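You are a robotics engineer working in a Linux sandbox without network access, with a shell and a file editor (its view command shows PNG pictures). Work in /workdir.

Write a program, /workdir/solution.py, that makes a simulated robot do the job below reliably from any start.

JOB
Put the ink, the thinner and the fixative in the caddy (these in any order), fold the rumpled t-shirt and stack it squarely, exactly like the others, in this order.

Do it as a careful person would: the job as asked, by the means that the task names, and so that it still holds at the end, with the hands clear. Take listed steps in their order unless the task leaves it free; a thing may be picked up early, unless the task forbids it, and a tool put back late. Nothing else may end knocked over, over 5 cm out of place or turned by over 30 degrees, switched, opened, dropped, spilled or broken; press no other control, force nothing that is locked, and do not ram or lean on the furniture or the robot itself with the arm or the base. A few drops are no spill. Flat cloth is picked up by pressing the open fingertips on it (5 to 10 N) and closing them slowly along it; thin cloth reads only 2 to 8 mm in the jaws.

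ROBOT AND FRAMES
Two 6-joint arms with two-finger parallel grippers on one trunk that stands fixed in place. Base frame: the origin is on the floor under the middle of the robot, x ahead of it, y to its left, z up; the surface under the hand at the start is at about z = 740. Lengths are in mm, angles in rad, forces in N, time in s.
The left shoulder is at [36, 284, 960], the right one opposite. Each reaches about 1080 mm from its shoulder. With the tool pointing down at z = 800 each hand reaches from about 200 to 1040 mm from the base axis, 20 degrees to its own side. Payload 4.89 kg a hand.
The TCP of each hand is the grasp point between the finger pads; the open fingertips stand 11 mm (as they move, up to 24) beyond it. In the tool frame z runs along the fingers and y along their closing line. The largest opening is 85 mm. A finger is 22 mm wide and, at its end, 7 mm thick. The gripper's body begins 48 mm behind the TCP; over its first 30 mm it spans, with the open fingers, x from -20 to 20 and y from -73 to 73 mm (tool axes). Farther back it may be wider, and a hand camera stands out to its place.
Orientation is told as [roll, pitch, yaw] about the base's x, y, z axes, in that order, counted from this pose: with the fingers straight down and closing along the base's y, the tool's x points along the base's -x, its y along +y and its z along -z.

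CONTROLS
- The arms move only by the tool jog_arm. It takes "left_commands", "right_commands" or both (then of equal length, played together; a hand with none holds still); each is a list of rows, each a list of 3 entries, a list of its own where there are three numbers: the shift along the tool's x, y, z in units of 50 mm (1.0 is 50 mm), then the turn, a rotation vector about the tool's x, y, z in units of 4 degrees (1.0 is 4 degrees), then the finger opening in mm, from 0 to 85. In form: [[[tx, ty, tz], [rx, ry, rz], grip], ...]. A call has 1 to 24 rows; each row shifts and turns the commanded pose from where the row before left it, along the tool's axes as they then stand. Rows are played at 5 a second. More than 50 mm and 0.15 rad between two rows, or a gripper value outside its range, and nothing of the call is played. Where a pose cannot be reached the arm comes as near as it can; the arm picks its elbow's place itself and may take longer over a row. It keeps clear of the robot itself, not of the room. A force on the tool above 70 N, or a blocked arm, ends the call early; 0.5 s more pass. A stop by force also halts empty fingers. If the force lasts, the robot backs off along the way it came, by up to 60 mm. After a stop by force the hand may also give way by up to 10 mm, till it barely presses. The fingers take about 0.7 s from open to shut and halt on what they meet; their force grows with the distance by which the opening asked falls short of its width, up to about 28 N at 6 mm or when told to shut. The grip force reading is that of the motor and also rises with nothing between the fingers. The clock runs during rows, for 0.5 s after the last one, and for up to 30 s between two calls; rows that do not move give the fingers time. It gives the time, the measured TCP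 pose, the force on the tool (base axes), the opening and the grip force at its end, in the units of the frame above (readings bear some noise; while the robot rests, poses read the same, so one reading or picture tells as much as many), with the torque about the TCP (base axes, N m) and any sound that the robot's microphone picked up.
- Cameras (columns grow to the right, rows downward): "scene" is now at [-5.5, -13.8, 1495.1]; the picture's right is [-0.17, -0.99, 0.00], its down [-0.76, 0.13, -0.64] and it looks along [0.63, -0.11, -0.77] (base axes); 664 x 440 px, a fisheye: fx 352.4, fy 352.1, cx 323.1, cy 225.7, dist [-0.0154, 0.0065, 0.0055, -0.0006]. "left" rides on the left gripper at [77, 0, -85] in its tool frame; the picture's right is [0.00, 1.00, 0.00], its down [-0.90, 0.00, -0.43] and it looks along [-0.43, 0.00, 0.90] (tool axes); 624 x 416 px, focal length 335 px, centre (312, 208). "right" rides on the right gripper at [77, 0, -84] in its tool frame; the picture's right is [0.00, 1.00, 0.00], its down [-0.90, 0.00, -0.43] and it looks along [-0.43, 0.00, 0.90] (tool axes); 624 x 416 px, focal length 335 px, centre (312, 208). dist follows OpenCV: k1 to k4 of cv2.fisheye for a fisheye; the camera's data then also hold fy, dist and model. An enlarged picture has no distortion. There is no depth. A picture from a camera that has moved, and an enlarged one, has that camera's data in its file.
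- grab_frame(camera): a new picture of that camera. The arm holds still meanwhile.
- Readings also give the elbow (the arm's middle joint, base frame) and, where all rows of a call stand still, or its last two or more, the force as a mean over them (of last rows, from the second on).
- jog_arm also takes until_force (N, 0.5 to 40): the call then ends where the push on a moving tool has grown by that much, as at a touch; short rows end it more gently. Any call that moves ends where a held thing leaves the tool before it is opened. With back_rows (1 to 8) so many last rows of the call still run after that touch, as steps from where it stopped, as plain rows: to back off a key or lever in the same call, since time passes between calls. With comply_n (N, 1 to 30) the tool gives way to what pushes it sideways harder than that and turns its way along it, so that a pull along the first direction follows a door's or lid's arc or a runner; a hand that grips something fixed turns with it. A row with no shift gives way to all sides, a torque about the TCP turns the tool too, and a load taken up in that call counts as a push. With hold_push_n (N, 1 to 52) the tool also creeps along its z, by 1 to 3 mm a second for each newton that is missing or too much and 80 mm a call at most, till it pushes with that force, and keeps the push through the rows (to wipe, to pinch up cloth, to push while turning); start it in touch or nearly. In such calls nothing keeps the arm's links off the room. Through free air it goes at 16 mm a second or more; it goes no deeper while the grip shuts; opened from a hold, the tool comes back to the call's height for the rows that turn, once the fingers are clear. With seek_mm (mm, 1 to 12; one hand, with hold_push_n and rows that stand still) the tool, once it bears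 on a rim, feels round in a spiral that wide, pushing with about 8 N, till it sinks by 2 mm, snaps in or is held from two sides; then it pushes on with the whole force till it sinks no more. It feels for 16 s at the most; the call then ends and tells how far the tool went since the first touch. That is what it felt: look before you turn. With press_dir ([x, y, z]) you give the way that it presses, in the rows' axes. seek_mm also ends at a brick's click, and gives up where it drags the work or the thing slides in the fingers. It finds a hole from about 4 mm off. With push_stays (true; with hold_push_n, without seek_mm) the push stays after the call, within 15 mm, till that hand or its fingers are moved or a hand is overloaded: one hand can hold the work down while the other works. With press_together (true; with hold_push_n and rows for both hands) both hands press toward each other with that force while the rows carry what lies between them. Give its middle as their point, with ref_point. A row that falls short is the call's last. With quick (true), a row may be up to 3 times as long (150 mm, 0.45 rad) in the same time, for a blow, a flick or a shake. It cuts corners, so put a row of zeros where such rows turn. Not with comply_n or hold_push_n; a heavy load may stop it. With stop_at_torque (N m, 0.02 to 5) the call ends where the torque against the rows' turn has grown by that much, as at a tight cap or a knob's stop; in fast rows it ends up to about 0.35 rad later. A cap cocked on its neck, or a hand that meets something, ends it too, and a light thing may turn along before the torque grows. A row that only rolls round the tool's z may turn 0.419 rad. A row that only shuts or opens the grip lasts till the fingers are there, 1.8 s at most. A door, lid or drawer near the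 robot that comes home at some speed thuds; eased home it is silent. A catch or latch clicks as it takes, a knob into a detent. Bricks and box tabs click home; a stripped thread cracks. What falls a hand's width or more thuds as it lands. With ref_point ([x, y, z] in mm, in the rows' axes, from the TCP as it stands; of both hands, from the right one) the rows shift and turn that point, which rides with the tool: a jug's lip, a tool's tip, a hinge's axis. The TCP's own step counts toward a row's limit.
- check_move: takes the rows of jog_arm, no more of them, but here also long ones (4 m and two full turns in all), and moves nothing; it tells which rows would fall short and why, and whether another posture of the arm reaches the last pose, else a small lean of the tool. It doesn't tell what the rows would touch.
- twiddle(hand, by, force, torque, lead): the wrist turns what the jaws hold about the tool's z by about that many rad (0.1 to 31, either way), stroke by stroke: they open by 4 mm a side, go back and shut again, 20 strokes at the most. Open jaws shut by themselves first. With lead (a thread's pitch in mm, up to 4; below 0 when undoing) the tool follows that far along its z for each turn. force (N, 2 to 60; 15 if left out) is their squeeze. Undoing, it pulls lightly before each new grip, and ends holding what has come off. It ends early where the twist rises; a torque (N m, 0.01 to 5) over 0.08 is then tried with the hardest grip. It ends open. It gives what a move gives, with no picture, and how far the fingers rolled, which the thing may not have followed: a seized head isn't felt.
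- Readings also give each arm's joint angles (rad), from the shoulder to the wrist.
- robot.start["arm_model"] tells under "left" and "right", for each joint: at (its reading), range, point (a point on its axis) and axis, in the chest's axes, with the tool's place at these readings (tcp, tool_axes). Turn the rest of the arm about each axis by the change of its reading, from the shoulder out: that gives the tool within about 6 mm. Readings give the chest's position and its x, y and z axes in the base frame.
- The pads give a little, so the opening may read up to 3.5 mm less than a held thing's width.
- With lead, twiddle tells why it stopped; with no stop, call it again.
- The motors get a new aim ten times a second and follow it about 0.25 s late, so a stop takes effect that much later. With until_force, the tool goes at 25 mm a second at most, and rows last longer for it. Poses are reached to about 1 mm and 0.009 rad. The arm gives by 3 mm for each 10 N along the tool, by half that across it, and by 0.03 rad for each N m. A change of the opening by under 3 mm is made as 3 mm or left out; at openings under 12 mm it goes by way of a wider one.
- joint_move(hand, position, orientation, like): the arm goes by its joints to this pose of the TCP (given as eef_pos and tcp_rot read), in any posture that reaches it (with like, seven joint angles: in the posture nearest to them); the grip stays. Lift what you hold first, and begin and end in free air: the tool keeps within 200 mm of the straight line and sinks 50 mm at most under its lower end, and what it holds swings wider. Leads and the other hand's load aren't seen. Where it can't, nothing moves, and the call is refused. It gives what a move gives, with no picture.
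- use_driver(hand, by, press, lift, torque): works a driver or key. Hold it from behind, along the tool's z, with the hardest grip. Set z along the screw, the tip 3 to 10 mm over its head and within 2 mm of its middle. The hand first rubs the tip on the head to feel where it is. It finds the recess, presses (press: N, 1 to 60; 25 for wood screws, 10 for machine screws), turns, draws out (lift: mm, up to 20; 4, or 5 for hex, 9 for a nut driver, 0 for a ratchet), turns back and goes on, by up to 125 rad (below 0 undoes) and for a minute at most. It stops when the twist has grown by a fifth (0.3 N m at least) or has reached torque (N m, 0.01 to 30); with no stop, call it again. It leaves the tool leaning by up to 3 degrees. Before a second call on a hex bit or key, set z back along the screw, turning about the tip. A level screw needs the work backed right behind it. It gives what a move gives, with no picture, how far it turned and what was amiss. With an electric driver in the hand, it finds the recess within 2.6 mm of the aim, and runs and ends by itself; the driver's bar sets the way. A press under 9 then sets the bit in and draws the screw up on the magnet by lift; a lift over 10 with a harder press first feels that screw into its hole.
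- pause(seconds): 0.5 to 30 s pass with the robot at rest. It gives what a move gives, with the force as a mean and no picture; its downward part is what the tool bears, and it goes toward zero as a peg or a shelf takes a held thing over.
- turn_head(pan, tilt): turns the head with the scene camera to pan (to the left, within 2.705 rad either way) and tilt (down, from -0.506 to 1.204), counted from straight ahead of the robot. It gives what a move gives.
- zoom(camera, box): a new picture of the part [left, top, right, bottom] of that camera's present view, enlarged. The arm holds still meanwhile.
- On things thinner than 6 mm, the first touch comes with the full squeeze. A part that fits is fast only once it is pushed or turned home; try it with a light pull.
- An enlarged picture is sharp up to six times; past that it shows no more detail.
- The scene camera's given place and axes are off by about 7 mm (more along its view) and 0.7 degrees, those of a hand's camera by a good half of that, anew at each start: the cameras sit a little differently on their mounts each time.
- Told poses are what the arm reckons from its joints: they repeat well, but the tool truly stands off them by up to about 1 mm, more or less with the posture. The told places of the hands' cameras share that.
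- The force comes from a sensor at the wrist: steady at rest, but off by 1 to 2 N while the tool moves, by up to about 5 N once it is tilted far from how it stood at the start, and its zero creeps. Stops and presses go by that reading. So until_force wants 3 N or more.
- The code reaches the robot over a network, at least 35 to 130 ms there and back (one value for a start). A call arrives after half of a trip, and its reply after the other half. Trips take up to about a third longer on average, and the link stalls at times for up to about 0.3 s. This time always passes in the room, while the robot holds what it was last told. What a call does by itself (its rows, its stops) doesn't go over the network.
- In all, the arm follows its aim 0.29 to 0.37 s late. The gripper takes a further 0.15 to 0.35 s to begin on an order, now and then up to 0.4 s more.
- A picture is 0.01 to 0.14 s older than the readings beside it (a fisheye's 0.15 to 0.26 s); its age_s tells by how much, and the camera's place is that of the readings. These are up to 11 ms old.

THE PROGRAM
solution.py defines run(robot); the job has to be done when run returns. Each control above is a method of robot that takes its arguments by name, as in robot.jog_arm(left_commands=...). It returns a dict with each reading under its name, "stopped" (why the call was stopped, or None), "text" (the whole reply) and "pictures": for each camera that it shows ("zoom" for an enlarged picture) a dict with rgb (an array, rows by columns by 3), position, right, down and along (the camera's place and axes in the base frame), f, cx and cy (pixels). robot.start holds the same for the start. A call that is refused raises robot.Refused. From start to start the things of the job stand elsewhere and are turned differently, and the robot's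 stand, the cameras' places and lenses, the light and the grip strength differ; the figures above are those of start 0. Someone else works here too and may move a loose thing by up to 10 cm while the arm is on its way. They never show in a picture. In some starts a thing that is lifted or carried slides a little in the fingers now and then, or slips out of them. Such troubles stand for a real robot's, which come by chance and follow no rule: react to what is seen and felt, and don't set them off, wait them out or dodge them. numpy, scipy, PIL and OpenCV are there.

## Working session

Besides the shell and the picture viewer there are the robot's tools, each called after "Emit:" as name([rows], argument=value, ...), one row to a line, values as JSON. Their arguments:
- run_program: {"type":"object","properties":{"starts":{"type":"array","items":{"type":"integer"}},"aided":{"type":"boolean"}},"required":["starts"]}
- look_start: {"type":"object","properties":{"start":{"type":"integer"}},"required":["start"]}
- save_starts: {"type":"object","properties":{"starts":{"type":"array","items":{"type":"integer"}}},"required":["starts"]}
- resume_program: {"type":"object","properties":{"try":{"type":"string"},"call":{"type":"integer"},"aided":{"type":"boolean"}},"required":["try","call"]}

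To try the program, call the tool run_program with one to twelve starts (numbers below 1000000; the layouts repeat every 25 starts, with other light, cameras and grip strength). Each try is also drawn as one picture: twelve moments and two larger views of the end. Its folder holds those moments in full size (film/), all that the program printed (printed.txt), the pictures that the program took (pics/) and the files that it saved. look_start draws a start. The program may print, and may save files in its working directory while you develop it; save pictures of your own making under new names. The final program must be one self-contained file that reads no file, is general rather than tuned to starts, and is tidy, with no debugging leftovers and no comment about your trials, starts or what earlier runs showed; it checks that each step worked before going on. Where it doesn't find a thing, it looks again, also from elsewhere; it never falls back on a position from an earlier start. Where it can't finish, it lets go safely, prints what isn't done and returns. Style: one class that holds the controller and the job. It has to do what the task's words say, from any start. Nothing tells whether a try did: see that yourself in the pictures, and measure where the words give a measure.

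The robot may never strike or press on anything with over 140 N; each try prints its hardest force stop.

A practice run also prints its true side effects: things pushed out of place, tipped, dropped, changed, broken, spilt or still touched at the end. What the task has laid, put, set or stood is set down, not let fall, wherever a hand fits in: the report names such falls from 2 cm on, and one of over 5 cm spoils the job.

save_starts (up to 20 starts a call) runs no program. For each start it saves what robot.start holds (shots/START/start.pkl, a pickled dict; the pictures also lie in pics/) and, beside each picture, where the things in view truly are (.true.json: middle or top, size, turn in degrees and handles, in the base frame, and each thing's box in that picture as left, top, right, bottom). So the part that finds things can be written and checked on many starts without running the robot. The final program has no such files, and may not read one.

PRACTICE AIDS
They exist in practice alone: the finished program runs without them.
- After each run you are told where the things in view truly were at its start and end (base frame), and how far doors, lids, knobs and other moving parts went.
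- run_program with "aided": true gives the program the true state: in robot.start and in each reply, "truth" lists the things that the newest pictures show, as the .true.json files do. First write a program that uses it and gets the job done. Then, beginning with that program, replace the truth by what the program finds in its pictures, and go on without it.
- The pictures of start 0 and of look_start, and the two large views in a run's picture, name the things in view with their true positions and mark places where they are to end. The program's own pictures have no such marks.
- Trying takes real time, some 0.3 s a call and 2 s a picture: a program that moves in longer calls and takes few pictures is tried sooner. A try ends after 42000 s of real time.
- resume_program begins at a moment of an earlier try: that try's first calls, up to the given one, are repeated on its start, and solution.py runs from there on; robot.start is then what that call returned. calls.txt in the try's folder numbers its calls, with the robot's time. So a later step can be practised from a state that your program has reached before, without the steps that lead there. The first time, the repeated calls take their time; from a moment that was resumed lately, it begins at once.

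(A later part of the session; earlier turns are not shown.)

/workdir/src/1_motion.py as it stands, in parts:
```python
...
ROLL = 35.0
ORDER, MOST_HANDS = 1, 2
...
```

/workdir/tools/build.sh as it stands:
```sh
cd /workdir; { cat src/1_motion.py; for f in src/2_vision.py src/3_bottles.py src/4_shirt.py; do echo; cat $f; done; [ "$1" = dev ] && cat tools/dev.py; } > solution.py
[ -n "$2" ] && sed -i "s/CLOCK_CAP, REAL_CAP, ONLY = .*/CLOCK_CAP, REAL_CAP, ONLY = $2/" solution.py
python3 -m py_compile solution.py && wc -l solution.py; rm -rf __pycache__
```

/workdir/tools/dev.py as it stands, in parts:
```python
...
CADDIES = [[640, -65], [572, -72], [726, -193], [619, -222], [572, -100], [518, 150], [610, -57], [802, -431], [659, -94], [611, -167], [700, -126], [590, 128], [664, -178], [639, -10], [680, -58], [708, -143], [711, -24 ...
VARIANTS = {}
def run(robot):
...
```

```bash
cd /workdir && cat src/4_shirt.py
```

```text
    # ---------------------------------------------------------------- handling cloth

    def tracks(self, waypoints, splay, yaws=None):
        """Tracks through waypoints {hand: (x, y, z) and perhaps a lean}.

        Two hands turn with the line between them, and lean apart by the splay.
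        """
        pair = len(waypoints[0]) == 2
        angles = np.unwrap([bearing(at["left"] - at["right"]) if pair else 0 for at in waypoints], period=360)
        yaws = yaws or dict.fromkeys(SIDE, angles[0])
        return {hand: [self.pose(at[hand], at[hand][2], yaws[hand] + angle - angles[0], 0,
                                 np.append(at[hand], [0, 0])[3:5] - pair * SIDE[hand] * splay * way(angle))
                       for at, angle in zip(waypoints, angles)] for hand in waypoints[0]}

    @staticmethod
    def abreast(centre, z, angle, span):
        """A waypoint with the hands a span apart; the left one is at this bearing from the right one."""
        return {hand: np.append(centre + side * span / 2 * way(angle), z) for hand, side in SIDE.items()}

    def swing(self, start, goal, span):
        """Waypoints from one (x, y, z, bearing) of the two hands to another, the span staying the same."""
        stages = np.linspace(start, goal, int(abs(goal[3] - start[3]) / 20) + 2)[1:]
        return [self.abreast(stage[:2], stage[2], stage[3], span) for stage in stages]

    @staticmethod
    def arcs(starts, goals, end_height, roll=0.0):
        """Waypoints that turn a flap over, the fingers rolling with it by some degrees."""
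        def on_arc(start, goal, angle):
            share = (1 - np.cos(angle)) / 2
            height = end_height * angle / np.pi + max(0.3 * length(goal - start), 32) * np.sin(angle)
            return np.array([*start + share * (goal - start), TABLE + height, *share * roll * unit(start - goal)])

        return [{hand: on_arc(starts[hand], goals[hand], angle) for hand in starts}
                for angle in np.linspace(0, np.pi, 7)]

    def grasp(self, plans, splays=(0, 12, 24), yaw=None, opening=36, press=False, mirrored=False):
        """Pinches the cloth at the first waypoint of the plan that suits the hands best; gives the tracks from there."""
        yaws = None if yaw is None else dict.fromkeys(SIDE, yaw)
        options = [self.tracks(plan, splay, yaws) for splay in splays for plan in plans
                   if len(plan[0]) == 2 or not splay]
        tracks = self.best_tracks(options, (0,) if splays[0] else (0, -40, 40), mirrored)
        empty = {hand: self.fit(hand, track[0]) for hand, track in tracks.items()}
        self.travel({hand: self.altered(self.backed(pose), opening=opening) for hand, pose in empty.items()})
        for attempt in range(3):
            self.pinch(empty, opening, press or attempt > 0)
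            empty = {hand: pose + self.pose(7 * unit(self.cloth_centre - pose[:2]), 0, 0, 0)
                     for hand, pose in empty.items() if not self.holds(hand)}
            if not empty:
                return {hand: track[1:] for hand, track in tracks.items()}
        raise RuntimeError("the pinch doesn't take")

    def pinch(self, poses, opening, press):
        """Sets the open fingertips on the cloth, shuts them along it and lifts a little."""
        def over(pose, height, gap):
            slopes = np.abs(self.axes(pose)[2, :2])
            return self.altered(pose, z=pose[2] + height + slopes @ [11, opening / 2], opening=gap)

        if any(self.opening[hand] != opening for hand in poses):
            self.fingers(poses, opening)
        if not self.move({hand: [over(pose, 30, opening), over(pose, 10 if press else 0, opening)]
                          for hand, pose in poses.items()}):
            raise RuntimeError("the fingers met something on their way down")
        if press:
            self.fingers(poses, opening, rows=6, hold_push_n=7)
            self.fingers(poses, 0, hold_push_n=7)
        else:
            self.fingers(poses, 0)
        self.move({hand: [self.altered(self.where(hand), z=self.where(hand)[2] + 12)] for hand in poses})

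    def holds(self, hand):
        return self.opening[hand] == 0 and self.width(hand) > 0.6

    def carry(self, tracks, step=45.0, needs_all=True):
        """Follows the tracks with the cloth; a stop is passed over as long as the hands that are needed still hold."""
        for _ in range(4):
            hand = next(iter(tracks))
            path = np.array([self.where(hand)] + list(tracks[hand]))[:, :3]
            arrived = self.move(tracks, step)
            if needs_all and not all(map(self.holds, tracks)):
                raise RuntimeError("the cloth slipped out")
            if arrived:
                return
            here = self.where(hand)[:3]
            leg = np.argmin(length(path[:-1] - here) + length(path[1:] - here) - length(np.diff(path, axis=0)))
            tracks = {hand: track[leg:] for hand, track in tracks.items()}
        raise RuntimeError("an arm is blocked")

    def carry_on(self, waypoints):
        """Carries the cloth from where the hands are through further waypoints."""
        def room(tracks):
            bodies = [[self.body(hand, self.fit(hand, pose)) for pose in track[1:]] for hand, track in tracks.items()]
            return min(20, *map(self.headroom, sum(bodies, [])), *(map(self.gap, *bodies) if len(bodies) == 2 else ()))

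        now = {hand: self.where(hand) for hand in waypoints[0]}
        waypoints = [{hand: pose[:3] for hand, pose in now.items()}] + waypoints
        yaws = {hand: pose[5] for hand, pose in now.items()}
        tracks = max((self.tracks(waypoints, splay, yaws) for splay in (0, 12, 24, -12)), key=room)
        self.carry({hand: track[1:] for hand, track in tracks.items()})

    def let_go(self, hands, opening=32):
        """Opens the fingers and draws them back."""
        self.fingers(hands, opening)
        self.move({hand: [self.backed(self.where(hand))] for hand in hands})

    def room_at(self, points):
        """How far points on the table are from its edges and from the things on it."""
        depth, sideways = local(self.table, points)
        return np.min([depth, self.table_depth - 30 - depth, sideways - 20,
                       self.off_box(self.boxes["pile"], points), self.off_box(self.boxes["caddy"], points) - 15], axis=0)

    def work_place(self, outline, stages, angles):
        """The frame on the free table that takes a shape and suits the hands best for the work on it.

        The outline lists (along, half width) in rising order. A stage is the splays that it allows and the plans by
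        which it can be done, with their waypoints given in the frame.
        """
        origins, axes = GRID[50:500:7, 200:800:7].reshape(-1, 2), way(np.array(angles, float))
        frames = origins[None], axes[:, None]
        stations, halves = np.transpose(outline)
        room_map, room = self.room_at(GRID), np.inf
        for along in np.union1d(stations, np.arange(stations[0], stations[-1], 50)):
            for across in np.interp(along, stations, halves) * np.linspace(-1, 1, 7):
                cells = np.int32((place(frames, along, across) - GRID[0, 0]) / CELL)
                room = np.minimum(room, room_map[tuple(np.clip(cells, 0, np.array(room_map.shape) - 1).T)].T)

        def lean(plan):
            return np.max([self.lean_needed(hand, place(frames, along, across), z) * (1 if z < HOVER else 0.5)
                           for at in plan for hand, (along, across, z) in at.items()], axis=0)

        def hands_room(frame, splays, plans):
            plans = [[{hand: np.append(place(frame, *point[:2]), point[2]) for hand, point in at.items()}
                      for at in plan] for plan in plans]
            return self.choose([self.tracks(plan, splay, dict.fromkeys(SIDE, bearing(frame[1])) if len(plan[0]) == 1
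                                            else None) for splay in splays for plan in plans])[1]

        leans = np.array([np.min([lean(plan) for plan in plans], axis=0) for _, plans in stages])
        cost = leans.max(0) + leans.mean(0) + np.interp(room, (-60, -10, 12, 60), (3000, 50, 7, 0))
        cost += 0.03 * np.abs(np.array(angles) - np.mean(angles))[:, None]
        cramp, tried = np.zeros_like(cost), {}
        while len(tried) < 120:
            angle, origin = np.unravel_index((cost + cramp).argmin(), cost.shape)
            if (angle, origin) in tried:
                break
            lack = 28 - min(28, *(hands_room((origins[origin], axes[angle]), *stage) for stage in stages))
            distance = length(origins - origins[origin]) + 250 * length(axes - axes[angle])[:, None]
            cramp = np.maximum(cramp, 1.5 * (lack - 0.6 * distance))
            tried[angle, origin] = cost[angle, origin] + 1.5 * lack
        angle, origin = min(tried, key=tried.get)
        return origins[origin], axes[angle]

    @staticmethod
    def level(*places):
        """A plan with the hands side by side in a frame, from places (along, half span, height)."""
        return [{hand: (along, side * half, TABLE + height) for hand, side in SIDE.items()}
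                for along, half, height in places]

    def fold_place(self, angles=range(-90, 31, 5)):
        """Where the shirt is to lie flat, from its collar toward its hem."""
        stages = [((0, 24), [self.level((-54, 145, 540), (428, 145, 7))]),
                  ((22, 30), [self.level((417, 72, 0), (62, 72, 27))])]
        for side in (1, -1):
            flap = [((120, side * sleeve, TABLE + height), (430, side * hem, TABLE + height))
                    for sleeve, hem, height in ((208, 140, 0), (150, 115, 65), (-10, 43, 14))]
            stages.append(((0, 24), [[dict(zip(SIDE, at[::order])) for at in flap] for order in (1, -1)]))
        return self.work_place([(-25, 55), *SHIRT], stages, angles)

    def sleeves_place(self):
        """Where the shirt is laid by its sleeves: the frame between the hands as they let go."""
        stages = [((0,), [self.level((-367, 235, 490), (0, 235, 7))]), ((0, 24), [self.level((-290, 145, 0))])]
        return self.work_place([(-340, 170), (-130, 170), (-80, 235), (20, 235)], stages, range(-70, 21, 10))

    @staticmethod
    def lay_profile(hang):
        """How far short of their goal and how high the hands are as they lay cloth that hangs this far."""
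        return (hang + 42, TABLE + hang + 37), (hang + 30, TABLE + hang + 7), (45, TABLE + 22), (0, TABLE + 7)

    def spread(self, points, by_hem, fold_place):
        """Lifts the shirt by two points, pulls it taut and lays it down, dragging it flat.

        Held by the hem it is laid in the fold place, else where there is most room.
        Gives the frame of the lay (between the hands, the way they went) and where the hands let go.
        """
        centre, span = (points["left"] + points["right"]) / 2, length(points["left"] - points["right"])
        angle = 90 + wrap(bearing(points["left"] - points["right"]) - 90)
        lays = {True: ((place(fold_place, 428), fold_place[1]), 440), False: (self.sleeves_place(), 325)}
        frame, hang = lays[by_hem]
        shifts = 190 * way(np.arange(0, 360, 15.0))
        cost = sum(self.lean_needed(hand, point + shifts, TABLE + 500) for hand, point in points.items())
        cost += 0.2 * length(centre + shifts - place(frame, -hang))
        cost += np.maximum(130 - np.minimum(self.room_at(centre + shifts), self.room_at(centre + shifts / 2)), 0)
        stage = [*centre + shifts[cost.argmin()], TABLE + (540 if by_hem else 490), np.clip(angle, 40, 130)]
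        lift = [self.abreast(centre, TABLE + height, angle, span) for height in (0, 110)]
        lift += self.swing([*centre, TABLE + 110, angle], stage, span)

        def laying(frame, hang, span):
            turned = bearing(frame[1]) + 90
            profile = self.lay_profile(hang)
            return (self.swing(stage, [*place(frame, -profile[0][0]), stage[2], turned], span)
                    + [self.abreast(place(frame, -short), z, turned, span) for short, z in profile])

        tracks = self.grasp([lift + laying(frame, hang, 290 if by_hem else 410)])
        self.carry({hand: track[:len(lift) - 1] for hand, track in tracks.items()})
        span = self.pull_taut(stage)
        frame, hang = lays[by_hem and span < 345]
        self.carry_on([self.abreast(np.array(stage[:2]), stage[2], stage[3], span)] + laying(frame, hang, span))
        ends = [self.where(hand)[:2] for hand in SIDE]
        self.let_go(SIDE)
        return frame, ends

    def pull_taut(self, stage):
        """Draws the hands apart till the cloth pulls; gives the span at which it is just slack."""
        goal = self.abreast(np.array(stage[:2]), stage[2], stage[3], 540)
        self.move({hand: [np.append(goal[hand], self.where(hand)[3:])] for hand in SIDE}, until_force=3)
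        if not all(map(self.holds, SIDE)):
            raise RuntimeError("the cloth slipped out")
        return length(self.where("left")[:2] - self.where("right")[:2]) - 22

    def trail(self, hand):
        """Lays the shirt, which hangs from one hand, out on the free table, with an end toward each hand."""
        other = next(iter(SIDE.keys() - {hand}))
        path = [(-400, 0, TABLE + 540), (-30, 0, TABLE + 40), (0, 0, TABLE + 7)]
        ends = [[dict(zip(SIDE, pair))] for pair in itertools.permutations([(0, 0, TABLE), (-420, 0, TABLE)])]
        stages = [((0,), [[{hand: point} for point in path]]), ((0,), ends)]
        frame = self.work_place([(-470, 110), (-260, 150), (30, 70)], stages, range(-165, 166, 15))
        self.move({other: [self.altered(self.where(other), z=max(self.where(other)[2], HOVER), opening=36)]})
        now = self.where(hand)
        self.travel({hand: self.altered(now, z=max(now[2], HOVER))})
        self.carry_on([{hand: np.append(now[:2], TABLE + 540)}]
                      + [{hand: np.append(place(frame, along), z)} for along, _, z in path])
        self.let_go([hand])

    def move_clear(self, point, z, yaw):
        """Takes the shirt at one point, with the hand that suits it, and trails it out."""
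        plans = [[{hand: np.append(point, z)}] for hand in SIDE]
        self.trail(*self.grasp(plans, yaw=yaw, press=z > TABLE))

    def start_afresh(self):
        """Moves the shirt clear by the corner that is easiest to take; if it isn't on the table, it is on the pile."""
        if self.cloth_centre is None:
            return self.take_off_pile()
        corners = self.corners()
        lean = np.min([self.lean_needed(hand, corners, TABLE) for hand in SIDE], axis=0)
        ease = np.minimum(self.room_at(corners), 120) - 3 * lean + 0.2 * length(corners - self.cloth_centre)
        outward = unit(corners[ease.argmax()] - self.cloth_centre)
        point = self.grip_point(-length(self.cloth - corners[ease.argmax()]), left_of(outward))
        self.move_clear(point, TABLE, bearing(outward))

    def fetch(self, point, needy):
        """Draws a corner of the shirt toward the hand that is to take it; gives its new place."""
< truncated lines 250-281 >
...     if not good.any():
            raise RuntimeError("no place for a pinch")
        return points[good][:6].mean(0)

    def grip_points(self, corners):
        """Places for a pinch at two corners of the outline, the fingers closing across the line between them."""
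        closing = left_of(unit(corners[0] - corners[1]))
        return [self.grip_point(-length(self.cloth - corner), closing) for corner in corners]

    def corners(self):
        hull = cv2.convexHull(np.float32(self.outline))
        return np.float64(cv2.approxPolyDP(hull, 4, True)[:, 0])

    def find_hem(self, expected):
        """The corners of a straight edge that is as wide as the body and has square ends, the left one first."""
        best, best_fault = None, 1.0
        for first, second in itertools.permutations(self.corners(), 2):
            half = length(first - second) / 2
            frame = (first + second) / 2, -left_of(unit(first - second))
            along, across = local(frame, self.cloth)
            if not 128 < half < 172 or along.max() > 32:
                continue
            inside = place(frame, np.arange(-130, -14, 10)[:, None, None], np.linspace(-1, 1, 25)[:, None] * (half - 15))
            spill = ((along > -100) & (np.abs(across) > half + 25)).sum() * CELL ** 2
            fault = (1 - self.on_cloth(inside).mean()) / 0.15 + spill / 2500 + along.max() / 100 + abs(half - 155) / 100
            if expected is not None:
                fault += 0.3 * (1 - frame[1] @ expected)
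            if fault < best_fault:
                best, best_fault = [first, second], fault
        return best

    def edges(self, frame, along):
        """Where the cloth's right and left edges are at a station of the frame."""
        stations, across = local(frame, self.cloth)
        band = across[np.abs(stations - along) < 6]
        if not band.size:
            raise RuntimeError("the t-shirt isn't lying as it should")
        return np.array([band.min(), band.max()])

    def centred(self, frame, near, far):
        """The frame through the cloth's middle at two stations, one counted from each end, beginning at its start."""
        for _ in range(2):
            along = local(frame, self.cloth)[0]
            first, last = (place(frame, station, self.edges(frame, station).mean())
                           for station in (along.min() + near, along.max() - far))
            frame = first, unit(last - first)
        return place(frame, local(frame, self.cloth)[0].min()), frame[1]

    def flat_frame(self, hem):
        """The shirt's frame, from the collar toward the hem, if it lies flat all the way; else None."""
        frame = self.centred(((hem[0] + hem[1]) / 2, -left_of(unit(hem[0] - hem[1]))), 28, 45)
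        along, across = local(frame, self.cloth)
        body = [place(frame, a, b) for a in range(35, 400, 12) for b in np.linspace(-1, 1, 21) * min(a + 40, 135)]
        flat = 415 < along.max() < 480 and np.abs(across).max() < 270 and self.on_cloth(np.array(body)).mean() > 0.97
        return frame if flat else None

    def flatten(self):
        """Lifts and lays the shirt until it lies flat on its face in the fold place; gives its frame."""
        guess = expected = last_lay = None
        failures = 0
        best_place = self.fold_place()
        for _ in range(20):
            self.check_time()
            try:
                if failures > 1:
                    guess, expected, last_lay, failures = None, None, None, 0
                    self.start_afresh()
                self.look_at_shirt(guess)
                fold_place = best_place
                hem = self.find_hem(expected)
                frame = hem and self.flat_frame(hem)
                face_down = self.print_area < 1500
                if frame and face_down and length(place(frame, 220) - place(fold_place, 220)) < 80 and (
                        frame[1] @ fold_place[1] > 0.93):
                    return frame
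                points = self.grip_points(hem or self.far_corners(last_lay))
                if frame:
                    points = points if face_down else points[::-1]
                    if abs(wrap(bearing(points[0] - points[1]) - 90)) > 112:
                        points, fold_place = points[::-1], self.fold_place(angles=[-88])
                else:
                    points = min(points, points[::-1], key=lambda pair: max(
                        length(point - BASE[hand]) for hand, point in zip(SIDE, pair)))
                points = dict(zip(SIDE, points))
                needy = max(SIDE, key=lambda hand: length(points[hand] - BASE[hand]))
                if length(points[needy] - BASE[needy]) > 1010:
                    guess, last_lay = (self.cloth_centre + self.fetch(points[needy], needy)) / 2, None
                    continue
                laid, ends = self.spread(points, bool(hem), fold_place)
                by_hem = bool(hem) and length(ends[0] - ends[1]) <= 345
                guess, last_lay, failures = place(laid, -210 if by_hem else -150), (laid, ends), 0
                expected = laid[1] if by_hem else -laid[1]
            except self.setbacks as setback:
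                if self.recover(setback):
                    guess = expected = last_lay = None
                    failures = 0
                else:
                    failures += 1
        raise RuntimeError("the t-shirt doesn't come flat")

    def far_corners(self, last_lay):
        """Two corners to lift by: the one that hung lowest and the held one farther from it, or the two farthest apart."""
        corners = self.corners()
        if last_lay is not None:
            frame, ends = last_lay
            lowest = corners[local(frame, corners)[0].argmin()]
            held = corners[length(corners - max(ends, key=lambda end: length(end - lowest))).argmin()]
            if length(held - lowest) > 200:
                return [held, lowest]
        return list(max(itertools.combinations(corners, 2), key=lambda pair: length(pair[0] - pair[1])))

    # ---------------------------------------------------------------- folding and stacking

    def collar_lane(self, frame):
        """How far the collar's middle, between its two tips, lies to the left of the frame's axis."""
        along, across = local(frame, self.cloth)
        lanes = np.arange(-90, 91, 2.0)
        rim = np.array([along[np.abs(across - lane) < 2].min(initial=along.min() + 45) for lane in lanes])
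        tips = np.minimum(rim[:-10] + rim[10:] - 2 * rim[5:-5], 12)
        return lanes[29:-29][ndimage.gaussian_filter1d(tips[:-48] + tips[48:], 1.5).argmax()]

    def fold_side(self, frame, side, limit, other_half):
        """Folds one side in, sleeve and hem together if both hands can, till nothing lies much beyond the limit.

        The other edge is this far from the middle at the hem. Gives the frame in which the shirt then lies.
        """
        for _ in range(5):
            collar = place(frame, local(frame, self.cloth)[0].min(), self.collar_lane(frame))
            frame = collar, unit(place(frame, 400, self.edges(frame, 400)[int(side < 0)] + side * other_half) - collar)
            along, across = local(frame, self.cloth)
            across = across * side
            starts, goals = [], []
            for part, scores, crease, slack in ((along < 260, across - 0.35 * np.abs(along - 125), limit, 24),
                                                (along > 330, across + along, HEM_HALF_WIDTH, 18))[::ORDER]:
                if (across[part] > crease + 30).any():
                    starts.append(self.grip_point(scores - 1000 * ~part, left_of(frame[1])))
                    station, offset = local(frame, starts[-1])
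                    goals.append(place(frame, station, side * (2 * crease + slack) - offset))
            if not starts:
                return frame
            plans = [self.arcs(dict(zip(hands, starts)), dict(zip(hands, goals)), 16 + roll / 5, roll)
                     for count in range(min(len(starts), MOST_HANDS), 0, -1) for roll in (ROLL, ROLL / 2)
                     for hands in itertools.permutations(SIDE, count)]
            tracks = self.grasp(plans, yaw=bearing(frame[1]), mirrored=True)
            self.carry(tracks, 30, needs_all=False)
            self.let_go(tracks)
            self.look_at_shirt(place(frame, 220), height=10)
        raise RuntimeError("a side doesn't stay folded")

    def fold_sides(self, frame):
        """Folds the flat shirt to a strip; gives the strip's frame."""
        first = -1 if length(place(frame, 220, -150)) < length(place(frame, 220, 150)) else 1
        frame = self.fold_side(frame, first, FOLDED_HALF_WIDTH, np.ptp(self.edges(frame, 400)) / 2)
        excess = first * self.edges(frame, 120)[int(first > 0)] - FOLDED_HALF_WIDTH
        frame = self.fold_side(frame, -first, FOLDED_HALF_WIDTH - np.clip(0.4 * excess, -6, 6), HEM_HALF_WIDTH)
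        frame = self.centred(frame, 90, 50)
        along, across = local(frame, self.cloth)
        if np.abs(across).max() > FOLDED_HALF_WIDTH + 30 or along.max() < 400:
            raise RuntimeError("the sides aren't folded straight")
        return frame

    def end_corners(self, frame, inset, margin):
        """Places for the two hands just inside the corners of a strip's far end, and the strip's length."""
        along, across = local(frame, self.cloth)
        end = np.median([along[np.abs(across - lane) < 5].max(initial=0) for lane in np.linspace(-60, 60, 7)])
        edges = self.edges(frame, end - 32)
        return {"left": place(frame, end - inset, edges[1] - margin),
                "right": place(frame, end - inset, edges[0] + margin)}, end

    def fold_hem(self, frame):
        """Folds the hem up to the collar; gives the packet's frame."""
        starts, end = self.end_corners(frame, 28, 20)
        station = 2 * FOLDED_LENGTH - (end - 28) + 33
        goals = {hand: place(frame, station, local(frame, start)[1]) for hand, start in starts.items()}
        plans = [self.arcs(starts, goals, 29 + roll / 5, roll) for roll in (ROLL, ROLL / 2, 0)]
        self.carry(self.grasp(plans, (22, 30), press=True, mirrored=True), 30)
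        self.let_go(SIDE)
        self.look_at_shirt(place(frame, 115), NARROW, height=16)
        frame = self.centred(frame, 70, 35)
        along, across = local(frame, self.cloth)
        if np.abs(across).max() > FOLDED_HALF_WIDTH + 30 or abs(along.max() - FOLDED_LENGTH) > 35:
            raise RuntimeError("the hem isn't folded straight")
        return frame

    def stack(self, frame):
        """Lifts the packet by its fold and lays it, face up, on the pile."""
        starts, end = self.end_corners(frame, 22, 24)
        self.measure_pile()
        pile, top, hang = self.pile[0], TABLE + 40, end - 25
        centre, span = (starts["left"] + starts["right"]) / 2, length(starts["left"] - starts["right"])
        aside = local(frame, centre)[1]
        angle, pile_angle = bearing(frame[1]) + 90, bearing(pile[1]) + 90
        last = 46 - end / 2
        raised = [*centre - 0.8 * hang * frame[1], top + hang + 20, angle]
        waypoints = [self.abreast(centre - back * frame[1], TABLE + height, angle, span)
                     for back, height in ((0, 0), (15, 50))]
        waypoints += self.swing([*centre, TABLE, angle], raised, span)
        waypoints += self.swing(raised, [*place(pile, last + hang + 40, aside), top + hang + 50, pile_angle], span)
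        lowering = [self.abreast(place(pile, last + short, aside), top + height, pile_angle, span)
                    for short, height in ((hang + 30, hang), (25, 45), (0, 28))]
        tracks = self.grasp([waypoints + lowering], (18, 26), opening=50, press=True, mirrored=True)
        self.carry({hand: track[:-3] for hand, track in tracks.items()})
        self.carry({hand: track[-3:] for hand, track in tracks.items()}, 30)
        self.let_go(SIDE, 34)

    def stack_fault(self):
        """How far the stack's outline stands out from that of the pile before, or its print lies off the pile's."""
        frame, half, motif = self.pile
        now = self.find_pile(self.survey(frame[0], 450, NARROW), TABLE + 55)
        if now is None:
            return np.inf
        overhang = np.abs(local(frame, now[0][0])) + now[1] - half
        return max(*overhang, *np.abs(local(motif, now[2][0])), 100 * length(now[2][1] - motif[1]))

    def take_off_pile(self):
        frame = self.pile[0]
        self.cloth_centre = frame[0]
        self.move_clear(place(frame, 50), TABLE + 52, bearing(frame[1]))

    def fold_and_stack(self):
        self.measure_pile()
        on_pile = False
        for _ in range(4):
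            try:
                if on_pile:
                    self.check_time(needed=350)
                    on_pile = False
                    self.take_off_pile()
                self.stack(self.fold_hem(self.fold_sides(self.flatten())))
                on_pile = True
                if self.stack_fault() < STACK_TOLERANCE:
                    return
            except self.setbacks as setback:
                self.recover(setback)
        raise RuntimeError("it doesn't come out square")

    # ---------------------------------------------------------------- the whole job

    def check_time(self, needed=0):
        if self.state["clock"] + needed > TIME_LIMIT:
            raise TimeoutError("out of time")

    def recover(self, setback):
        """Gets the hands free after a setback, setting down what they hold; tells whether they had lifted it."""
        print("Setback:", setback)
        shut = [hand for hand in SIDE if self.opening[hand] == 0]
        holding = [hand for hand in shut if self.holds(hand)]
        bottle = [hand for hand in holding if self.width(hand) > 20]
        high = [hand for hand in holding if self.where(hand)[2] > TABLE + 70
                or self.off_box(self.boxes["pile"], self.where(hand)[:2]) < 0]
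        moved = any(self.where(hand)[2] > TABLE + 40 for hand in shut)
        try:
            if bottle:
                self.move({bottle[0]: [self.altered(self.where(bottle[0]), z=BOTTLE_GRIP)]}, until_force=4)
            elif high:
                self.trail(high[0])
        except self.setbacks as second:
            print("Setback:", second)
        shut = [hand for hand in shut if self.opening[hand] == 0]
        if shut:
            self.let_go(shut, 44)
        return moved

    def run(self):
        bottles = self.stow_bottles, "the bottles are not all in the caddy"
        for step, undone in (bottles, (self.fold_and_stack, "the t-shirt is not neatly folded and stacked"), bottles):
            try:
                step()
            except (TimeoutError, *self.setbacks) as reason:
                print(f"Not done: {undone} ({reason}).")
        try:
            self.travel(REST)
        except self.setbacks as reason:
            print(f"The arms are not back at rest ({reason}).")


def run(robot):
    Job(robot).run()
```

```bash
cd /workdir && sed -n 246,285p src/4_shirt.py; cat src/2_vision.py
```

```text
        self.move_clear(point, TABLE, bearing(outward))

    def fetch(self, point, needy):
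        """Draws a corner of the shirt toward the hand that is to take it; gives its new place."""
        hand = min(SIDE, key=lambda hand: length(point - BASE[hand]))
        goals = point + 170 * way(np.arange(0, 360, 10.0))
        room = np.minimum(self.room_at(goals), self.room_at((goals + point) / 2))
        cost = length(goals - BASE[needy]) + 4 * np.maximum(70 - room, 0) + self.lean_needed(hand, goals, TABLE)
        goal = goals[cost.argmin()]
        self.carry(self.grasp([self.arcs({hand: point}, {hand: goal}, 8)], (0,), bearing(point - self.cloth_centre)), 35)
        self.let_go([hand])
        return goal

    # ---------------------------------------------------------------- spreading the shirt

    def look_at_shirt(self, guess=None, offsets=WIDE, height=6):
        """Takes the shirt's outline from above, starting where it is thought to be."""
        for attempt in range(5):
            if guess is None:
                self.find_cloth(self.overview(PANS[attempt % 3]), TABLE)
                if self.cloth_centre is None:
                    continue
                guess = 0.96 * self.cloth_centre
                offsets = NARROW if np.ptp(self.cloth, axis=0).max() < 340 and not attempt else WIDE
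            if self.find_cloth(self.survey(guess, 450, offsets), TABLE + height):
                return
            guess, offsets = self.cloth_centre, WIDE
        raise RuntimeError("the t-shirt is not in sight")

    def grip_point(self, scores, closing):
        """The point of the cloth with the best score at which both fingertips come down on cloth."""
        points = self.cloth[np.argsort(-scores)[:2500]]
        good = np.all([self.on_cloth(place((points, closing), along, across))
                       for along in (-14, 14) for across in (-7, 7)], axis=0)
        good &= np.min([self.off_box(box, points) for box in self.boxes.values()], axis=0) > 18
        if not good.any():
            raise RuntimeError("no place for a pinch")
        return points[good][:6].mean(0)

    def grip_points(self, corners):
    # ---------------------------------------------------------------- seeing

    @staticmethod
    def project(picture, points):
        """Columns and rows at which points show in a picture, and their depth."""
        rays = np.asarray(points, np.float32) - np.float32(picture["position"])
        x, y, depth = (rays @ np.float32(picture[axis]) for axis in ("right", "down", "along"))
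        if picture.get("model") == "fisheye":
            off_axis = np.maximum(np.hypot(x, y), 1e-3)
            angle = np.arctan2(off_axis, depth)
            scale = angle * np.polyval([*picture["dist"][::-1], 1], angle ** 2) / off_axis
        else:
            scale = 1 / np.maximum(depth, 1)
        columns = picture["cx"] + picture["f"] * x * scale
        rows = picture["cy"] + picture.get("fy", picture["f"]) * y * scale
        return np.float32(columns), np.float32(rows), depth

    def picture(self, camera):
        """A new picture, white-balanced, with a mask of where no arm or held thing is in the way."""
        picture = dict(self.robot.grab_frame(camera=camera)["pictures"][camera])
        free = np.ones(picture["rgb"].shape[:2], np.uint8)
        if camera in SIDE:
            free[185 if self.opening[camera] == 0 else 232:] = 0
        for hand in SIDE.keys() - {camera}:
            balls = self.body(hand, self.where(hand))[30:]
            for column, row, depth, radius in zip(*self.project(picture, balls[:, :3]), balls[:, 3]):
                if depth > 100:
                    cv2.circle(free, (int(column), int(row)), int(picture["f"] * (radius + 12) / depth), 0, -1)
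        rgb = np.float32(picture["rgb"])
        samples = rgb[free > 0][::5] + 1
        picture["rgb"] = rgb / np.median(samples / samples.mean(1, keepdims=True), axis=0)
        picture["free"] = free
        return picture

    def top_view(self, pictures, z, without=()):
        """The plane at height z on GRID: in each cell the darkest sight of it, which sheds glare and parallax."""
        view, seen = np.zeros(GRID.shape[:2] + (3,), np.float32), np.zeros(GRID.shape[:2], bool)
        for picture in pictures:
            free = picture["free"].copy()
            for frame, (half_length, half_width), top in (self.boxes[name] for name in without):
                corners = [[*place(frame, a * (half_length + 8), b * (half_width + 8)), height]
                           for a in (-1, 1) for b in (-1, 1) for height in (TABLE, top)]
                columns, rows, depth = self.project(picture, corners)
                if depth.min() > 20:
                    cv2.fillConvexPoly(free, cv2.convexHull(np.int32(np.stack([columns, rows], 1))), 0)
            columns, rows, _ = self.project(picture, np.dstack([GRID, np.full(seen.shape, z)]))
            rgb = cv2.remap(picture["rgb"], columns, rows, cv2.INTER_LINEAR, borderMode=cv2.BORDER_REPLICATE)
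            shown = cv2.remap(free, columns, rows, cv2.INTER_NEAREST) > 0
            taken = shown & (~seen | (rgb.max(2) < view.max(2)))
            view[taken] = rgb[taken]
            seen |= shown
        return view, seen

    def overview(self, pan=-0.05):
        """A picture from the head, with the arms drawn back."""
        self.travel({})
        self.state = self.robot.turn_head(pan=pan, tilt=0.9)
        return [self.picture("scene")]

    def survey(self, centre, height, offsets, hand=None):
        """Pictures from a hand's camera at a height over the table, at offsets across the arm's direction."""
        hand = hand or min(SIDE, key=lambda hand: length(centre - BASE[hand]))
        outward = unit(centre - BASE[hand])
        across = -SIDE[hand] * left_of(outward)
        centre = BASE[hand] + outward * np.clip(length(centre - BASE[hand]), 330, 940)
        opening = 60 if self.opening[hand] else 0
        pictures = []
        for offset in offsets:
            pose = self.pose(centre + across * (offset + 77), TABLE + height - 109, bearing(across), opening)
            self.travel({hand: pose})
            pictures.append(self.picture(hand))
        return pictures

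    @staticmethod
    def coloured(view, hues, saturation=0.55):
        hue, purity, value = cv2.split(cv2.cvtColor(cv2.GaussianBlur(view, (0, 0), 0.7), cv2.COLOR_RGB2HSV))
        return ((hue - hues[0]) % 360 <= hues[1] - hues[0]) & (purity > saturation) & (purity * value > 18)

    @staticmethod
    def patches(mask, least_area, join=0):
        """The mask's connected parts, largest first; parts closer than join count as one."""
        size = int(join / CELL) + 1
        labels, count = ndimage.label(cv2.dilate(np.uint8(mask), np.ones((size, size))))
        areas = np.bincount(labels[mask], minlength=count + 1) * CELL ** 2
        return [mask & (labels == label) for label in np.argsort(-areas) if areas[label] >= least_area]

    @staticmethod
    def rectangle(points):
        """Centre and long axis, and half sizes, of the smallest rectangle around the points."""
        centre, sizes, angle = cv2.minAreaRect(np.float32(points))
        return (np.array(centre), way(angle + 90 * (sizes[1] > sizes[0]))), np.sort(sizes)[::-1] / 2

    @staticmethod
    def morph(mask, operation, size):
        disc = cv2.getStructuringElement(cv2.MORPH_ELLIPSE, (int(size / CELL) | 1,) * 2)
        return cv2.morphologyEx(np.uint8(mask), operation, disc) > 0

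    def white(self, view, seen):
        """Where white cloth shows in one picture: what is parted from the smooth table by an edge, and is lighter."""
        def filled(image, known):
            return image[tuple(ndimage.distance_transform_edt(~known, return_distances=False, return_indices=True))]

        value = np.log(cv2.GaussianBlur(filled(view.max(2), seen), (0, 0), 0.7) + 8)
        soft = cv2.GaussianBlur(value, (0, 0), 0.9)
        smooth = cv2.morphologyEx(soft - cv2.GaussianBlur(soft, (0, 0), 3), cv2.MORPH_GRADIENT, np.ones((5, 5))) < 0.06
        parts = self.patches(self.morph(seen & smooth, cv2.MORPH_OPEN, 10), 3000)
        if not parts:
            return seen
        contrasts = []
        for part in parts:
            ring = seen & self.morph(part, cv2.MORPH_DILATE, 50) & ~self.morph(part, cv2.MORPH_DILATE, 24)
            contrasts.append(np.percentile((soft - filled(soft, part))[ring], [25, 75]) if ring.any() else (0, 0))
        darker, lighter = np.transpose(contrasts)
        bare = np.any(np.array(parts)[(lighter >= min(0.25, lighter.max())) | (darker > -0.08)], axis=0)
        lift = value - cv2.GaussianBlur(filled(soft, bare), (0, 0), 6)
        seeds = np.int32(bare)
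        seeds[~self.morph(bare, cv2.MORPH_DILATE, 18) & (lift > 0.1) & ~self.coloured(view, (0, 360), 0.2)] = 2
        grey = np.uint8(np.clip((value - 3) * 98, 0, 255))
        mask = self.morph(seen & (cv2.watershed(cv2.merge([grey] * 3), seeds) != 1), cv2.MORPH_OPEN, 12)
        return ndimage.binary_fill_holes(self.morph(mask, cv2.MORPH_CLOSE, 16))

    def find_print(self, view, seen):
        """The frame of a shirt's print, a sun over a sea: its axis points to the collar."""
        sun, sea = (seen & self.coloured(view, hues, 0.3) for hues in ((320, 385), (208, 250)))
        both = np.minimum(*(cv2.blur(np.float32(part), (55, 55)) for part in (sun, sea))) * (55 * CELL) ** 2
        if both.max() < 1300:
            return None
        centre = GRID[both > 0.9 * both.max()].mean(0)
        near = length(GRID - centre) < 85
        sun, sea = (GRID[self.patches(part & near, 0, join=6)[0]] for part in (sun, sea))
        return (sun.mean(0) + sea.mean(0)) / 2, unit(sun.mean(0) - sea.mean(0))

    def find_pile(self, pictures, z):
        """The pile's frame (its axis points to the collar), its half sizes and its print's frame."""
        view, seen = self.top_view(pictures, z)
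        motif = self.find_print(view, seen)
        if motif is None:
            return None
        value, distance = cv2.GaussianBlur(view.max(2), (0, 0), 0.8), length(GRID - motif[0])
        cloth, around = (np.median(value[seen & (distance > a) & (distance < b)]) for a, b in ((60, 85), (150, 220)))
        white = seen & (distance < 260) & ((value > 0.4 * cloth + 0.6 * around) | (distance < 70))
        white = cv2.morphologyEx(np.uint8(ndimage.binary_fill_holes(white)), cv2.MORPH_OPEN, np.ones((5, 5))) > 0
        points = next((GRID[part] for part in self.patches(white, 20000) if part[distance < 10].any()), None)
        if points is None:
            return None
        axis = self.rectangle(points)[0][1]
        axis = way(bearing(motif[1]) + wrap(bearing(axis) - bearing(motif[1]), 90))
        low, high = np.percentile(local((motif[0], axis), points), [0.5, 99.5], axis=1)
        return (place((motif[0], axis), *(low + high) / 2), axis), (high - low) / 2, motif

    @staticmethod
    def profile(image, frame, stations, lanes):
        """An image on GRID, read at stations along a frame (rows) and lanes across it (columns)."""
        points = place(frame, stations[:, None, None], lanes[:, None])
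        return ndimage.map_coordinates(image, np.moveaxis((points - GRID[0, 0]) / CELL, -1, 0), order=1)

    def find_table(self, pictures):
        """The table's frame, from the corner beside the pile where two wood-coloured edges meet, toward the wall."""
        view, seen = self.top_view(pictures, TABLE)
        warmth = (view[..., 0] - view[..., 2]) / (view.max(2) + 10) * seen
        (centre, axis), half, _ = self.boxes["pile"]

        def edge(inward, turns, inset, lanes):
            stations = np.arange(-inset - 170, -inset + 15, CELL)
            frames = [(centre, way(bearing(inward) + turn)) for turn in turns]
            lines = np.array([self.profile(warmth, frame, stations, lanes).mean(1) for frame in frames])
            lines -= ndimage.median_filter(lines, (1, 15))
            turn, station = np.unravel_index(lines.argmax(), lines.shape)
            return frames[turn][1], stations[station]

        back, front = edge(axis, np.arange(-20, 20.1, 0.5), half[0], np.arange(-50, 500, 5.0))
        leftward, right = edge(left_of(back), np.arange(-3, 3.1, 0.25), half[1], np.arange(-600, 100, 5.0))
        self.table = centre + front * back + right * leftward, -left_of(leftward)

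    def find_wall(self, pictures):
        """The table's depth: where its grey gives way to the light wall."""
        depths = np.arange(550, 1000, CELL)
        value = np.log(self.top_view(pictures, TABLE)[0].max(2) + 5)
        shade = np.median(self.profile(value, self.table, depths, np.arange(80, 630, 5.0)), axis=1)
        self.table_depth = depths[np.argmax(shade[4:] - shade[:-4]) + 2]

    def on_table(self):
        along, across = local(self.table, GRID)
        return (along > 6) & (along < self.table_depth - 12) & (across > 8) & (across < 1150)

    def find_caddy(self, pictures):
        """The caddy's box, as tall as the bottles in it, or None."""
        view, seen = self.top_view(pictures, TABLE + 30)
        blue = self.morph(seen & self.on_table() & self.coloured(view, CADDY_HUES, 0.38), cv2.MORPH_OPEN, 4)
        for part in self.patches(blue, 1200, join=40):
            frame, half = self.rectangle(GRID[part])
            if 62 < half[0] < 110 and 25 < half[1] < 70:
                return frame, np.array([81.0, 39.0]), TABLE + 80
        return None

    def find_bottles(self, pictures):
        """For each bottle that shows, the frame (toward the cap, if it lies) and half length of its coloured part."""
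        view, seen = self.top_view(pictures, TABLE + 38)
        free = seen & self.on_table() & (self.off_box(self.boxes["pile"], GRID) > -25)
        found = {}
        for name, hues in BOTTLE_HUES.items():
            specks, _ = ndimage.label(free & self.coloured(view, hues, 0.36), np.ones((3, 3)))
            sizes = np.bincount(specks.ravel()) * CELL ** 2
            vivid, shapes = self.coloured(view, hues, 0.5), []
            for part in self.patches((specks > 0) & (sizes[specks] > 40), 100, join=24):
                (centre, axis), half = self.rectangle(GRID[part])
                if 7 < half[1] < 26 and half[0] < 50 and vivid[part].sum() > 3:
                    shapes.append(((centre, axis if (GRID[part].mean(0) - centre) @ axis > 0 else -axis), half[0]))
            if shapes:
                found[name] = min(shapes, key=lambda shape: length(shape[0][0] - self.boxes["caddy"][0][0]))
        return found

    def find_cloth(self, pictures, z):
        """Takes the largest white thing beside the pile for the shirt; tells whether all of it was in sight."""
        votes, sights = np.zeros((2,) + GRID.shape[:2], int)
        for picture in pictures:
            view, seen = self.top_view([picture], z, without=("pile", "caddy"))
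            seen &= self.on_table()
            if seen.any():
                window = ndimage.find_objects(np.uint8(seen))[0]
                votes[window] += seen[window] & self.white(view[window], seen[window])
                sights += seen
        parts = self.patches(self.morph(ndimage.binary_fill_holes(2 * votes > sights), cv2.MORPH_OPEN, 8), 5000)
        if not parts:
            self.cloth_centre = None
            return False
        self.take_cloth(parts[0])
        view, seen = self.top_view(pictures, z)
        inside = self.morph(parts[0], cv2.MORPH_ERODE, 10)
        self.print_area = (inside & self.coloured(view, (208, 420), 0.35)).sum() * CELL ** 2
        return (self.morph(parts[0], cv2.MORPH_DILATE, 10) & ~seen).sum() < 20

    def take_cloth(self, mask):
        contour = max(cv2.findContours(np.uint8(mask), cv2.RETR_EXTERNAL, cv2.CHAIN_APPROX_NONE)[0], key=len)[:, 0]
        self.outline = GRID[contour[:, 1], contour[:, 0]]
        self.cloth = GRID[mask]
        self.cloth_tree = cKDTree(self.cloth)
        self.cloth_centre = self.cloth.mean(0)

    def on_cloth(self, points):
        return self.cloth_tree.query(points, distance_upper_bound=CELL)[0] < CELL
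```

```bash
cd /workdir && cat src/3_bottles.py; ls runs; ls tools
```

```text
    def find_things(self, first_pan=0):
        """Finds the pile, the table's edges and the caddy from the head; gives the pictures that show them."""
        for pan in np.roll(PANS, -first_pan):
            pictures = self.overview(float(pan))
            if self.table is None:
                pile = self.find_pile(pictures, TABLE + 35)
                if pile is None:
                    continue
                self.boxes["pile"] = pile[0], pile[1] + 8, TABLE + 45
                self.find_table(pictures)
                self.find_wall(pictures)
            caddy = self.find_caddy(pictures)
            if caddy is not None:
                self.boxes["caddy"] = caddy
                return pictures
        raise RuntimeError("the pile or the caddy is not in sight")

    def measure_pile(self):
        """Measures the pile from above."""
        for _ in range(2):
            pictures = self.survey(self.boxes["pile"][0][0], 450, NARROW)
            pile = self.find_pile(pictures, TABLE + 37)
            if pile is not None:
                self.pile = pile
                self.boxes["pile"] = pile[0], pile[1] + 8, TABLE + 45
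                self.find_table(pictures)
                return
            self.table = None
            self.find_things()
        raise RuntimeError("the pile is not in sight")

    # ---------------------------------------------------------------- the bottles

    def measure_caddy(self, hand=None):
        """Measures the caddy from above; gives the places of the bottles in it."""
        for _ in range(3):
            guess = self.boxes["caddy"][0][0]
            pictures = self.survey(guess, 420, (-90,), hand)
            caddy = self.find_caddy(pictures)
            if caddy is None:
                self.find_things()
                continue
            self.boxes["caddy"] = caddy
            if length(caddy[0][0] - guess) < 45:
                return {name: frame[0] for name, (frame, _) in self.find_bottles(pictures).items()
                        if self.off_box(caddy, frame[0]) < -4}
        raise RuntimeError("the caddy is not in sight")

    def search_bottles(self):
        """Looks over the table from above, for bottles that are hidden from the head."""
        found = {}
        for along, across in itertools.product((250, 550), (220, 520)):
            for picture in self.survey(place(self.table, along, across), 450, (-250, -50)):
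                found.update(self.find_bottles([picture]))
        return found

    def stow_bottles(self):
        """Puts the bottles in the caddy one by one, until all are seen in it."""
        for attempt in range(12):
            try:
                found = self.find_bottles(self.find_things(attempt // 4))
                stowed = self.measure_caddy()
                if len(stowed) == len(BOTTLE_HUES):
                    return
                if not found.keys() - stowed.keys():
                    found = self.search_bottles()
                loose = {name: frame[0] for name, (frame, _) in found.items() if name not in stowed}
                if loose:
                    name = min(loose, key=lambda name: length(loose[name] - self.boxes["caddy"][0][0]))
                    self.stow(name, loose.pop(name), list(loose.values()), list(stowed.values()))
            except self.setbacks as setback:
                self.recover(setback)
        raise RuntimeError("a bottle stays outside")

    def free_slot(self, stowed, start):
        """A free place in the caddy, the one farthest from where the bottle comes from."""
        slots = [place(self.boxes["caddy"][0], along) for along in (-50, 0, 50)]
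        return max(slots, key=lambda slot: min([38] + [length(slot - other) for other in stowed])
                   + 0.001 * length(slot - start))

    def stow(self, name, point, loose, stowed):
        slot = self.free_slot(stowed, point)
        hand = min(SIDE, key=lambda hand: max(length(point - BASE[hand]), length(slot - BASE[hand])))
        for _ in range(3):
            found = self.find_bottles(self.survey(point, 300, (-30,), hand))
            if name not in found:
                raise RuntimeError(f"the {name} is not where it was seen")
            (centre, axis), half_length = found.pop(name)
            shift, point = length(centre - point), centre
            if shift < 30:
                break
        if half_length > 21.5:
            return self.stand_up(hand, (point, axis))
        others = loose + stowed + [frame[0] for frame, _ in found.values()]
        caddy_yaw = bearing(self.boxes["caddy"][0][1])

        def finger_room(yaw):
            fingers = point + np.outer([-50, -32, 32, 50], left_of(way(yaw)))
            return min(30, self.off_box(self.boxes["pile"], fingers).min() + 5,
                       *(length(fingers - other).min() - 25 for other in others))

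        yaw = max(caddy_yaw + np.arange(-90, 90, 15), key=lambda yaw: finger_room(yaw) - 0.02 * abs(yaw - caddy_yaw))
        plan = [self.pose(point, BOTTLE_GRIP, yaw, 60), self.pose(slot, BOTTLE_GRIP + 4, caddy_yaw, 60)]
        grip = self.fit(hand, self.best_tracks([{hand: plan}])[hand][0])
        self.grip_bottle(hand, grip)

        way_there = np.linspace(point, slot, 40)
        clear = self.off_box(self.boxes["pile"], way_there).min() > 15 and all(
            length(way_there - other).min() > 42 for other in others)
        for _ in range(3):
            if self.set_down(hand, grip, slot, 48 if clear else 92):
                return
            stowed = [other for key, other in self.measure_caddy(hand).items() if key != name]
            slot, clear = self.free_slot(stowed, point), False
        raise RuntimeError(f"the {name} doesn't go into the caddy")

    def grip_bottle(self, hand, grip):
        self.travel({hand: self.backed(grip)})
        self.move({hand: [grip - np.append(54 * self.axes(grip)[:, 2], np.zeros(4))]})
        self.move({hand: [grip]}, until_force=6)
        if self.where(hand)[2] > grip[2] + 5:
            raise RuntimeError("the fingers met something on their way down")
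        self.fingers([hand], 0)
        if not 26 < self.width(hand) < 34:
            self.fingers([hand], 60)
            raise RuntimeError("the bottle is not in the fingers")

    def set_down(self, hand, grip, slot, lift):
        """Carries the held bottle upright to a place in the caddy and stands it there; False if it is blocked."""
        turn = wrap(bearing(self.boxes["caddy"][0][1]) - grip[5], 180)
        goal = self.pose(slot, grip[2] + lift, grip[5] + turn, 0, length(grip[3:5]) * way(bearing(grip[3:5]) + turn))
        if abs(self.fit(hand, goal)[5] - goal[5]) > 15:
            turn -= 180 * np.sign(turn)
            goal[3:6] = *-goal[3:5], grip[5] + turn
        now = self.where(hand)
        if not self.move({hand: [self.altered(now, z=max(now[2], goal[2])), goal]}, step=35) or self.width(hand) < 10:
            raise RuntimeError("the bottle slipped out")
        self.move({hand: [self.altered(goal, z=grip[2] + 48)]})
        self.move({hand: [self.altered(goal, z=grip[2] + 2)]}, until_force=4)
        if self.where(hand)[2] > grip[2] + 25 and self.width(hand) > 10:
            return False
        self.let_go([hand], 44)
        return True

    def stand_up(self, hand, frame):
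        """Takes a lying bottle with the fingers leaning toward its foot and tips it upright."""
        middle, axis = place(frame, 10), frame[1]
        plan = [self.pose(middle - 6 * axis, TABLE + 10, bearing(axis), 56, -48 * axis),
                self.pose(middle + 5 * axis, TABLE + 31, bearing(axis), 0, 42 * axis)]
        grip, upright = self.best_tracks([{hand: plan}])[hand]
        self.grip_bottle(hand, grip)
        self.move({hand: [self.altered(grip, z=TABLE + 45, opening=0), self.altered(upright, z=TABLE + 50)]})
        self.move({hand: [upright]}, until_force=4)
        self.let_go([hand], 56)

003_start2
004_start0
005_start0
005_start1
005_start22
005_start6
007_start119
007_start144
007_start169
007_start19
007_start194
007_start219
007_start244
007_start269
007_start294
007_start44
007_start69
007_start94
008_start119
008_start144
008_start169
008_start19
008_start194
008_start219
008_start244
008_start269
008_start294
008_start44
008_start69
008_start94
009_start25
009_start26
009_start27
009_start28
009_start30
009_start31
009_start32
009_start34
009_start38
009_start41
009_start44
009_start47
010_start50
010_start52
010_start55
010_start56
010_start57
010_start59
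010_start61
010_start63
010_start66
010_start68
010_start70
010_start73
011_start75
011_start76
011_start78
011_start79
011_start81
011_start82
011_start84
011_start85
011_start88
011_start91
011_start97
011_start98
012_start76
013_start75
013_start76
013_start78
013_start79
013_start81
013_start82
sol_011.py
build.sh
cam.py
dev.py
ends.py
fake.py
feas.py
folds.py
heights.py
lay.py
maps.py
mapsall.sh
mont.py
probe.py
sheet.py
show.py
sig.py
sim.py
simall.sh
stages.py
tops.py
vt.py
```

```bash
cd /workdir && python3 - <<'E'
import re
s=open('tools/dev.py').read()
s=s.replace("VARIANTS = {}","VARIANTS = {6: dict(ORDER=-1), 7: dict(ROLL=0.0), 10: dict(ROLL=0.0), 11: dict(ORDER=-1), 18: dict(MOST_HANDS=1), 22: dict(ROLL=0.0)}\nSTACK_TOLERANCE = 999")
open('tools/dev.py','w').write(s)
E
bash tools/build.sh dev '520, 7200, None' && tail -12 solution.py && rm -rf /tmp/src_014 && cp -r src /tmp/src_014 && cp solution.py runs/sol_014.py
```

```text
1360 solution.py
CADDIES = [[640, -65], [572, -72], [726, -193], [619, -222], [572, -100], [518, 150], [610, -57], [802, -431], [659, -94], [611, -167], [700, -126], [590, 128], [664, -178], [639, -10], [680, -58], [708, -143], [711, -240], [652, -103], [584, -51], [695, -239], [670, -234], [666, -289], [568, -85], [615, -313], [589, -155]]
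VARIANTS = {6: dict(ORDER=-1), 7: dict(ROLL=0.0), 10: dict(ROLL=0.0), 11: dict(ORDER=-1), 18: dict(MOST_HANDS=1), 22: dict(ROLL=0.0)}
STACK_TOLERANCE = 999
def run(robot):
    c = [o["centre"][:2] for o in robot.start.get("truth") or [] if o["name"] == "caddy"]
    if c:
        layout = int(np.argmin(length(np.array(CADDIES) - c[0]))); globals().update(VARIANTS.get(layout, {})); say("layout", layout, VARIANTS.get(layout))
    p = Proxy(robot); j = p.job = Dev(p)
    try: getattr(j, ONLY)() if ONLY else j.run()
    except Cut: print("cut"); say("CUT")
    except Exception: say(traceback.format_exc()); print(traceback.format_exc()[-300:])
    print("end", round(p.clock), round(time.time() - T0)); LOG.close()
```

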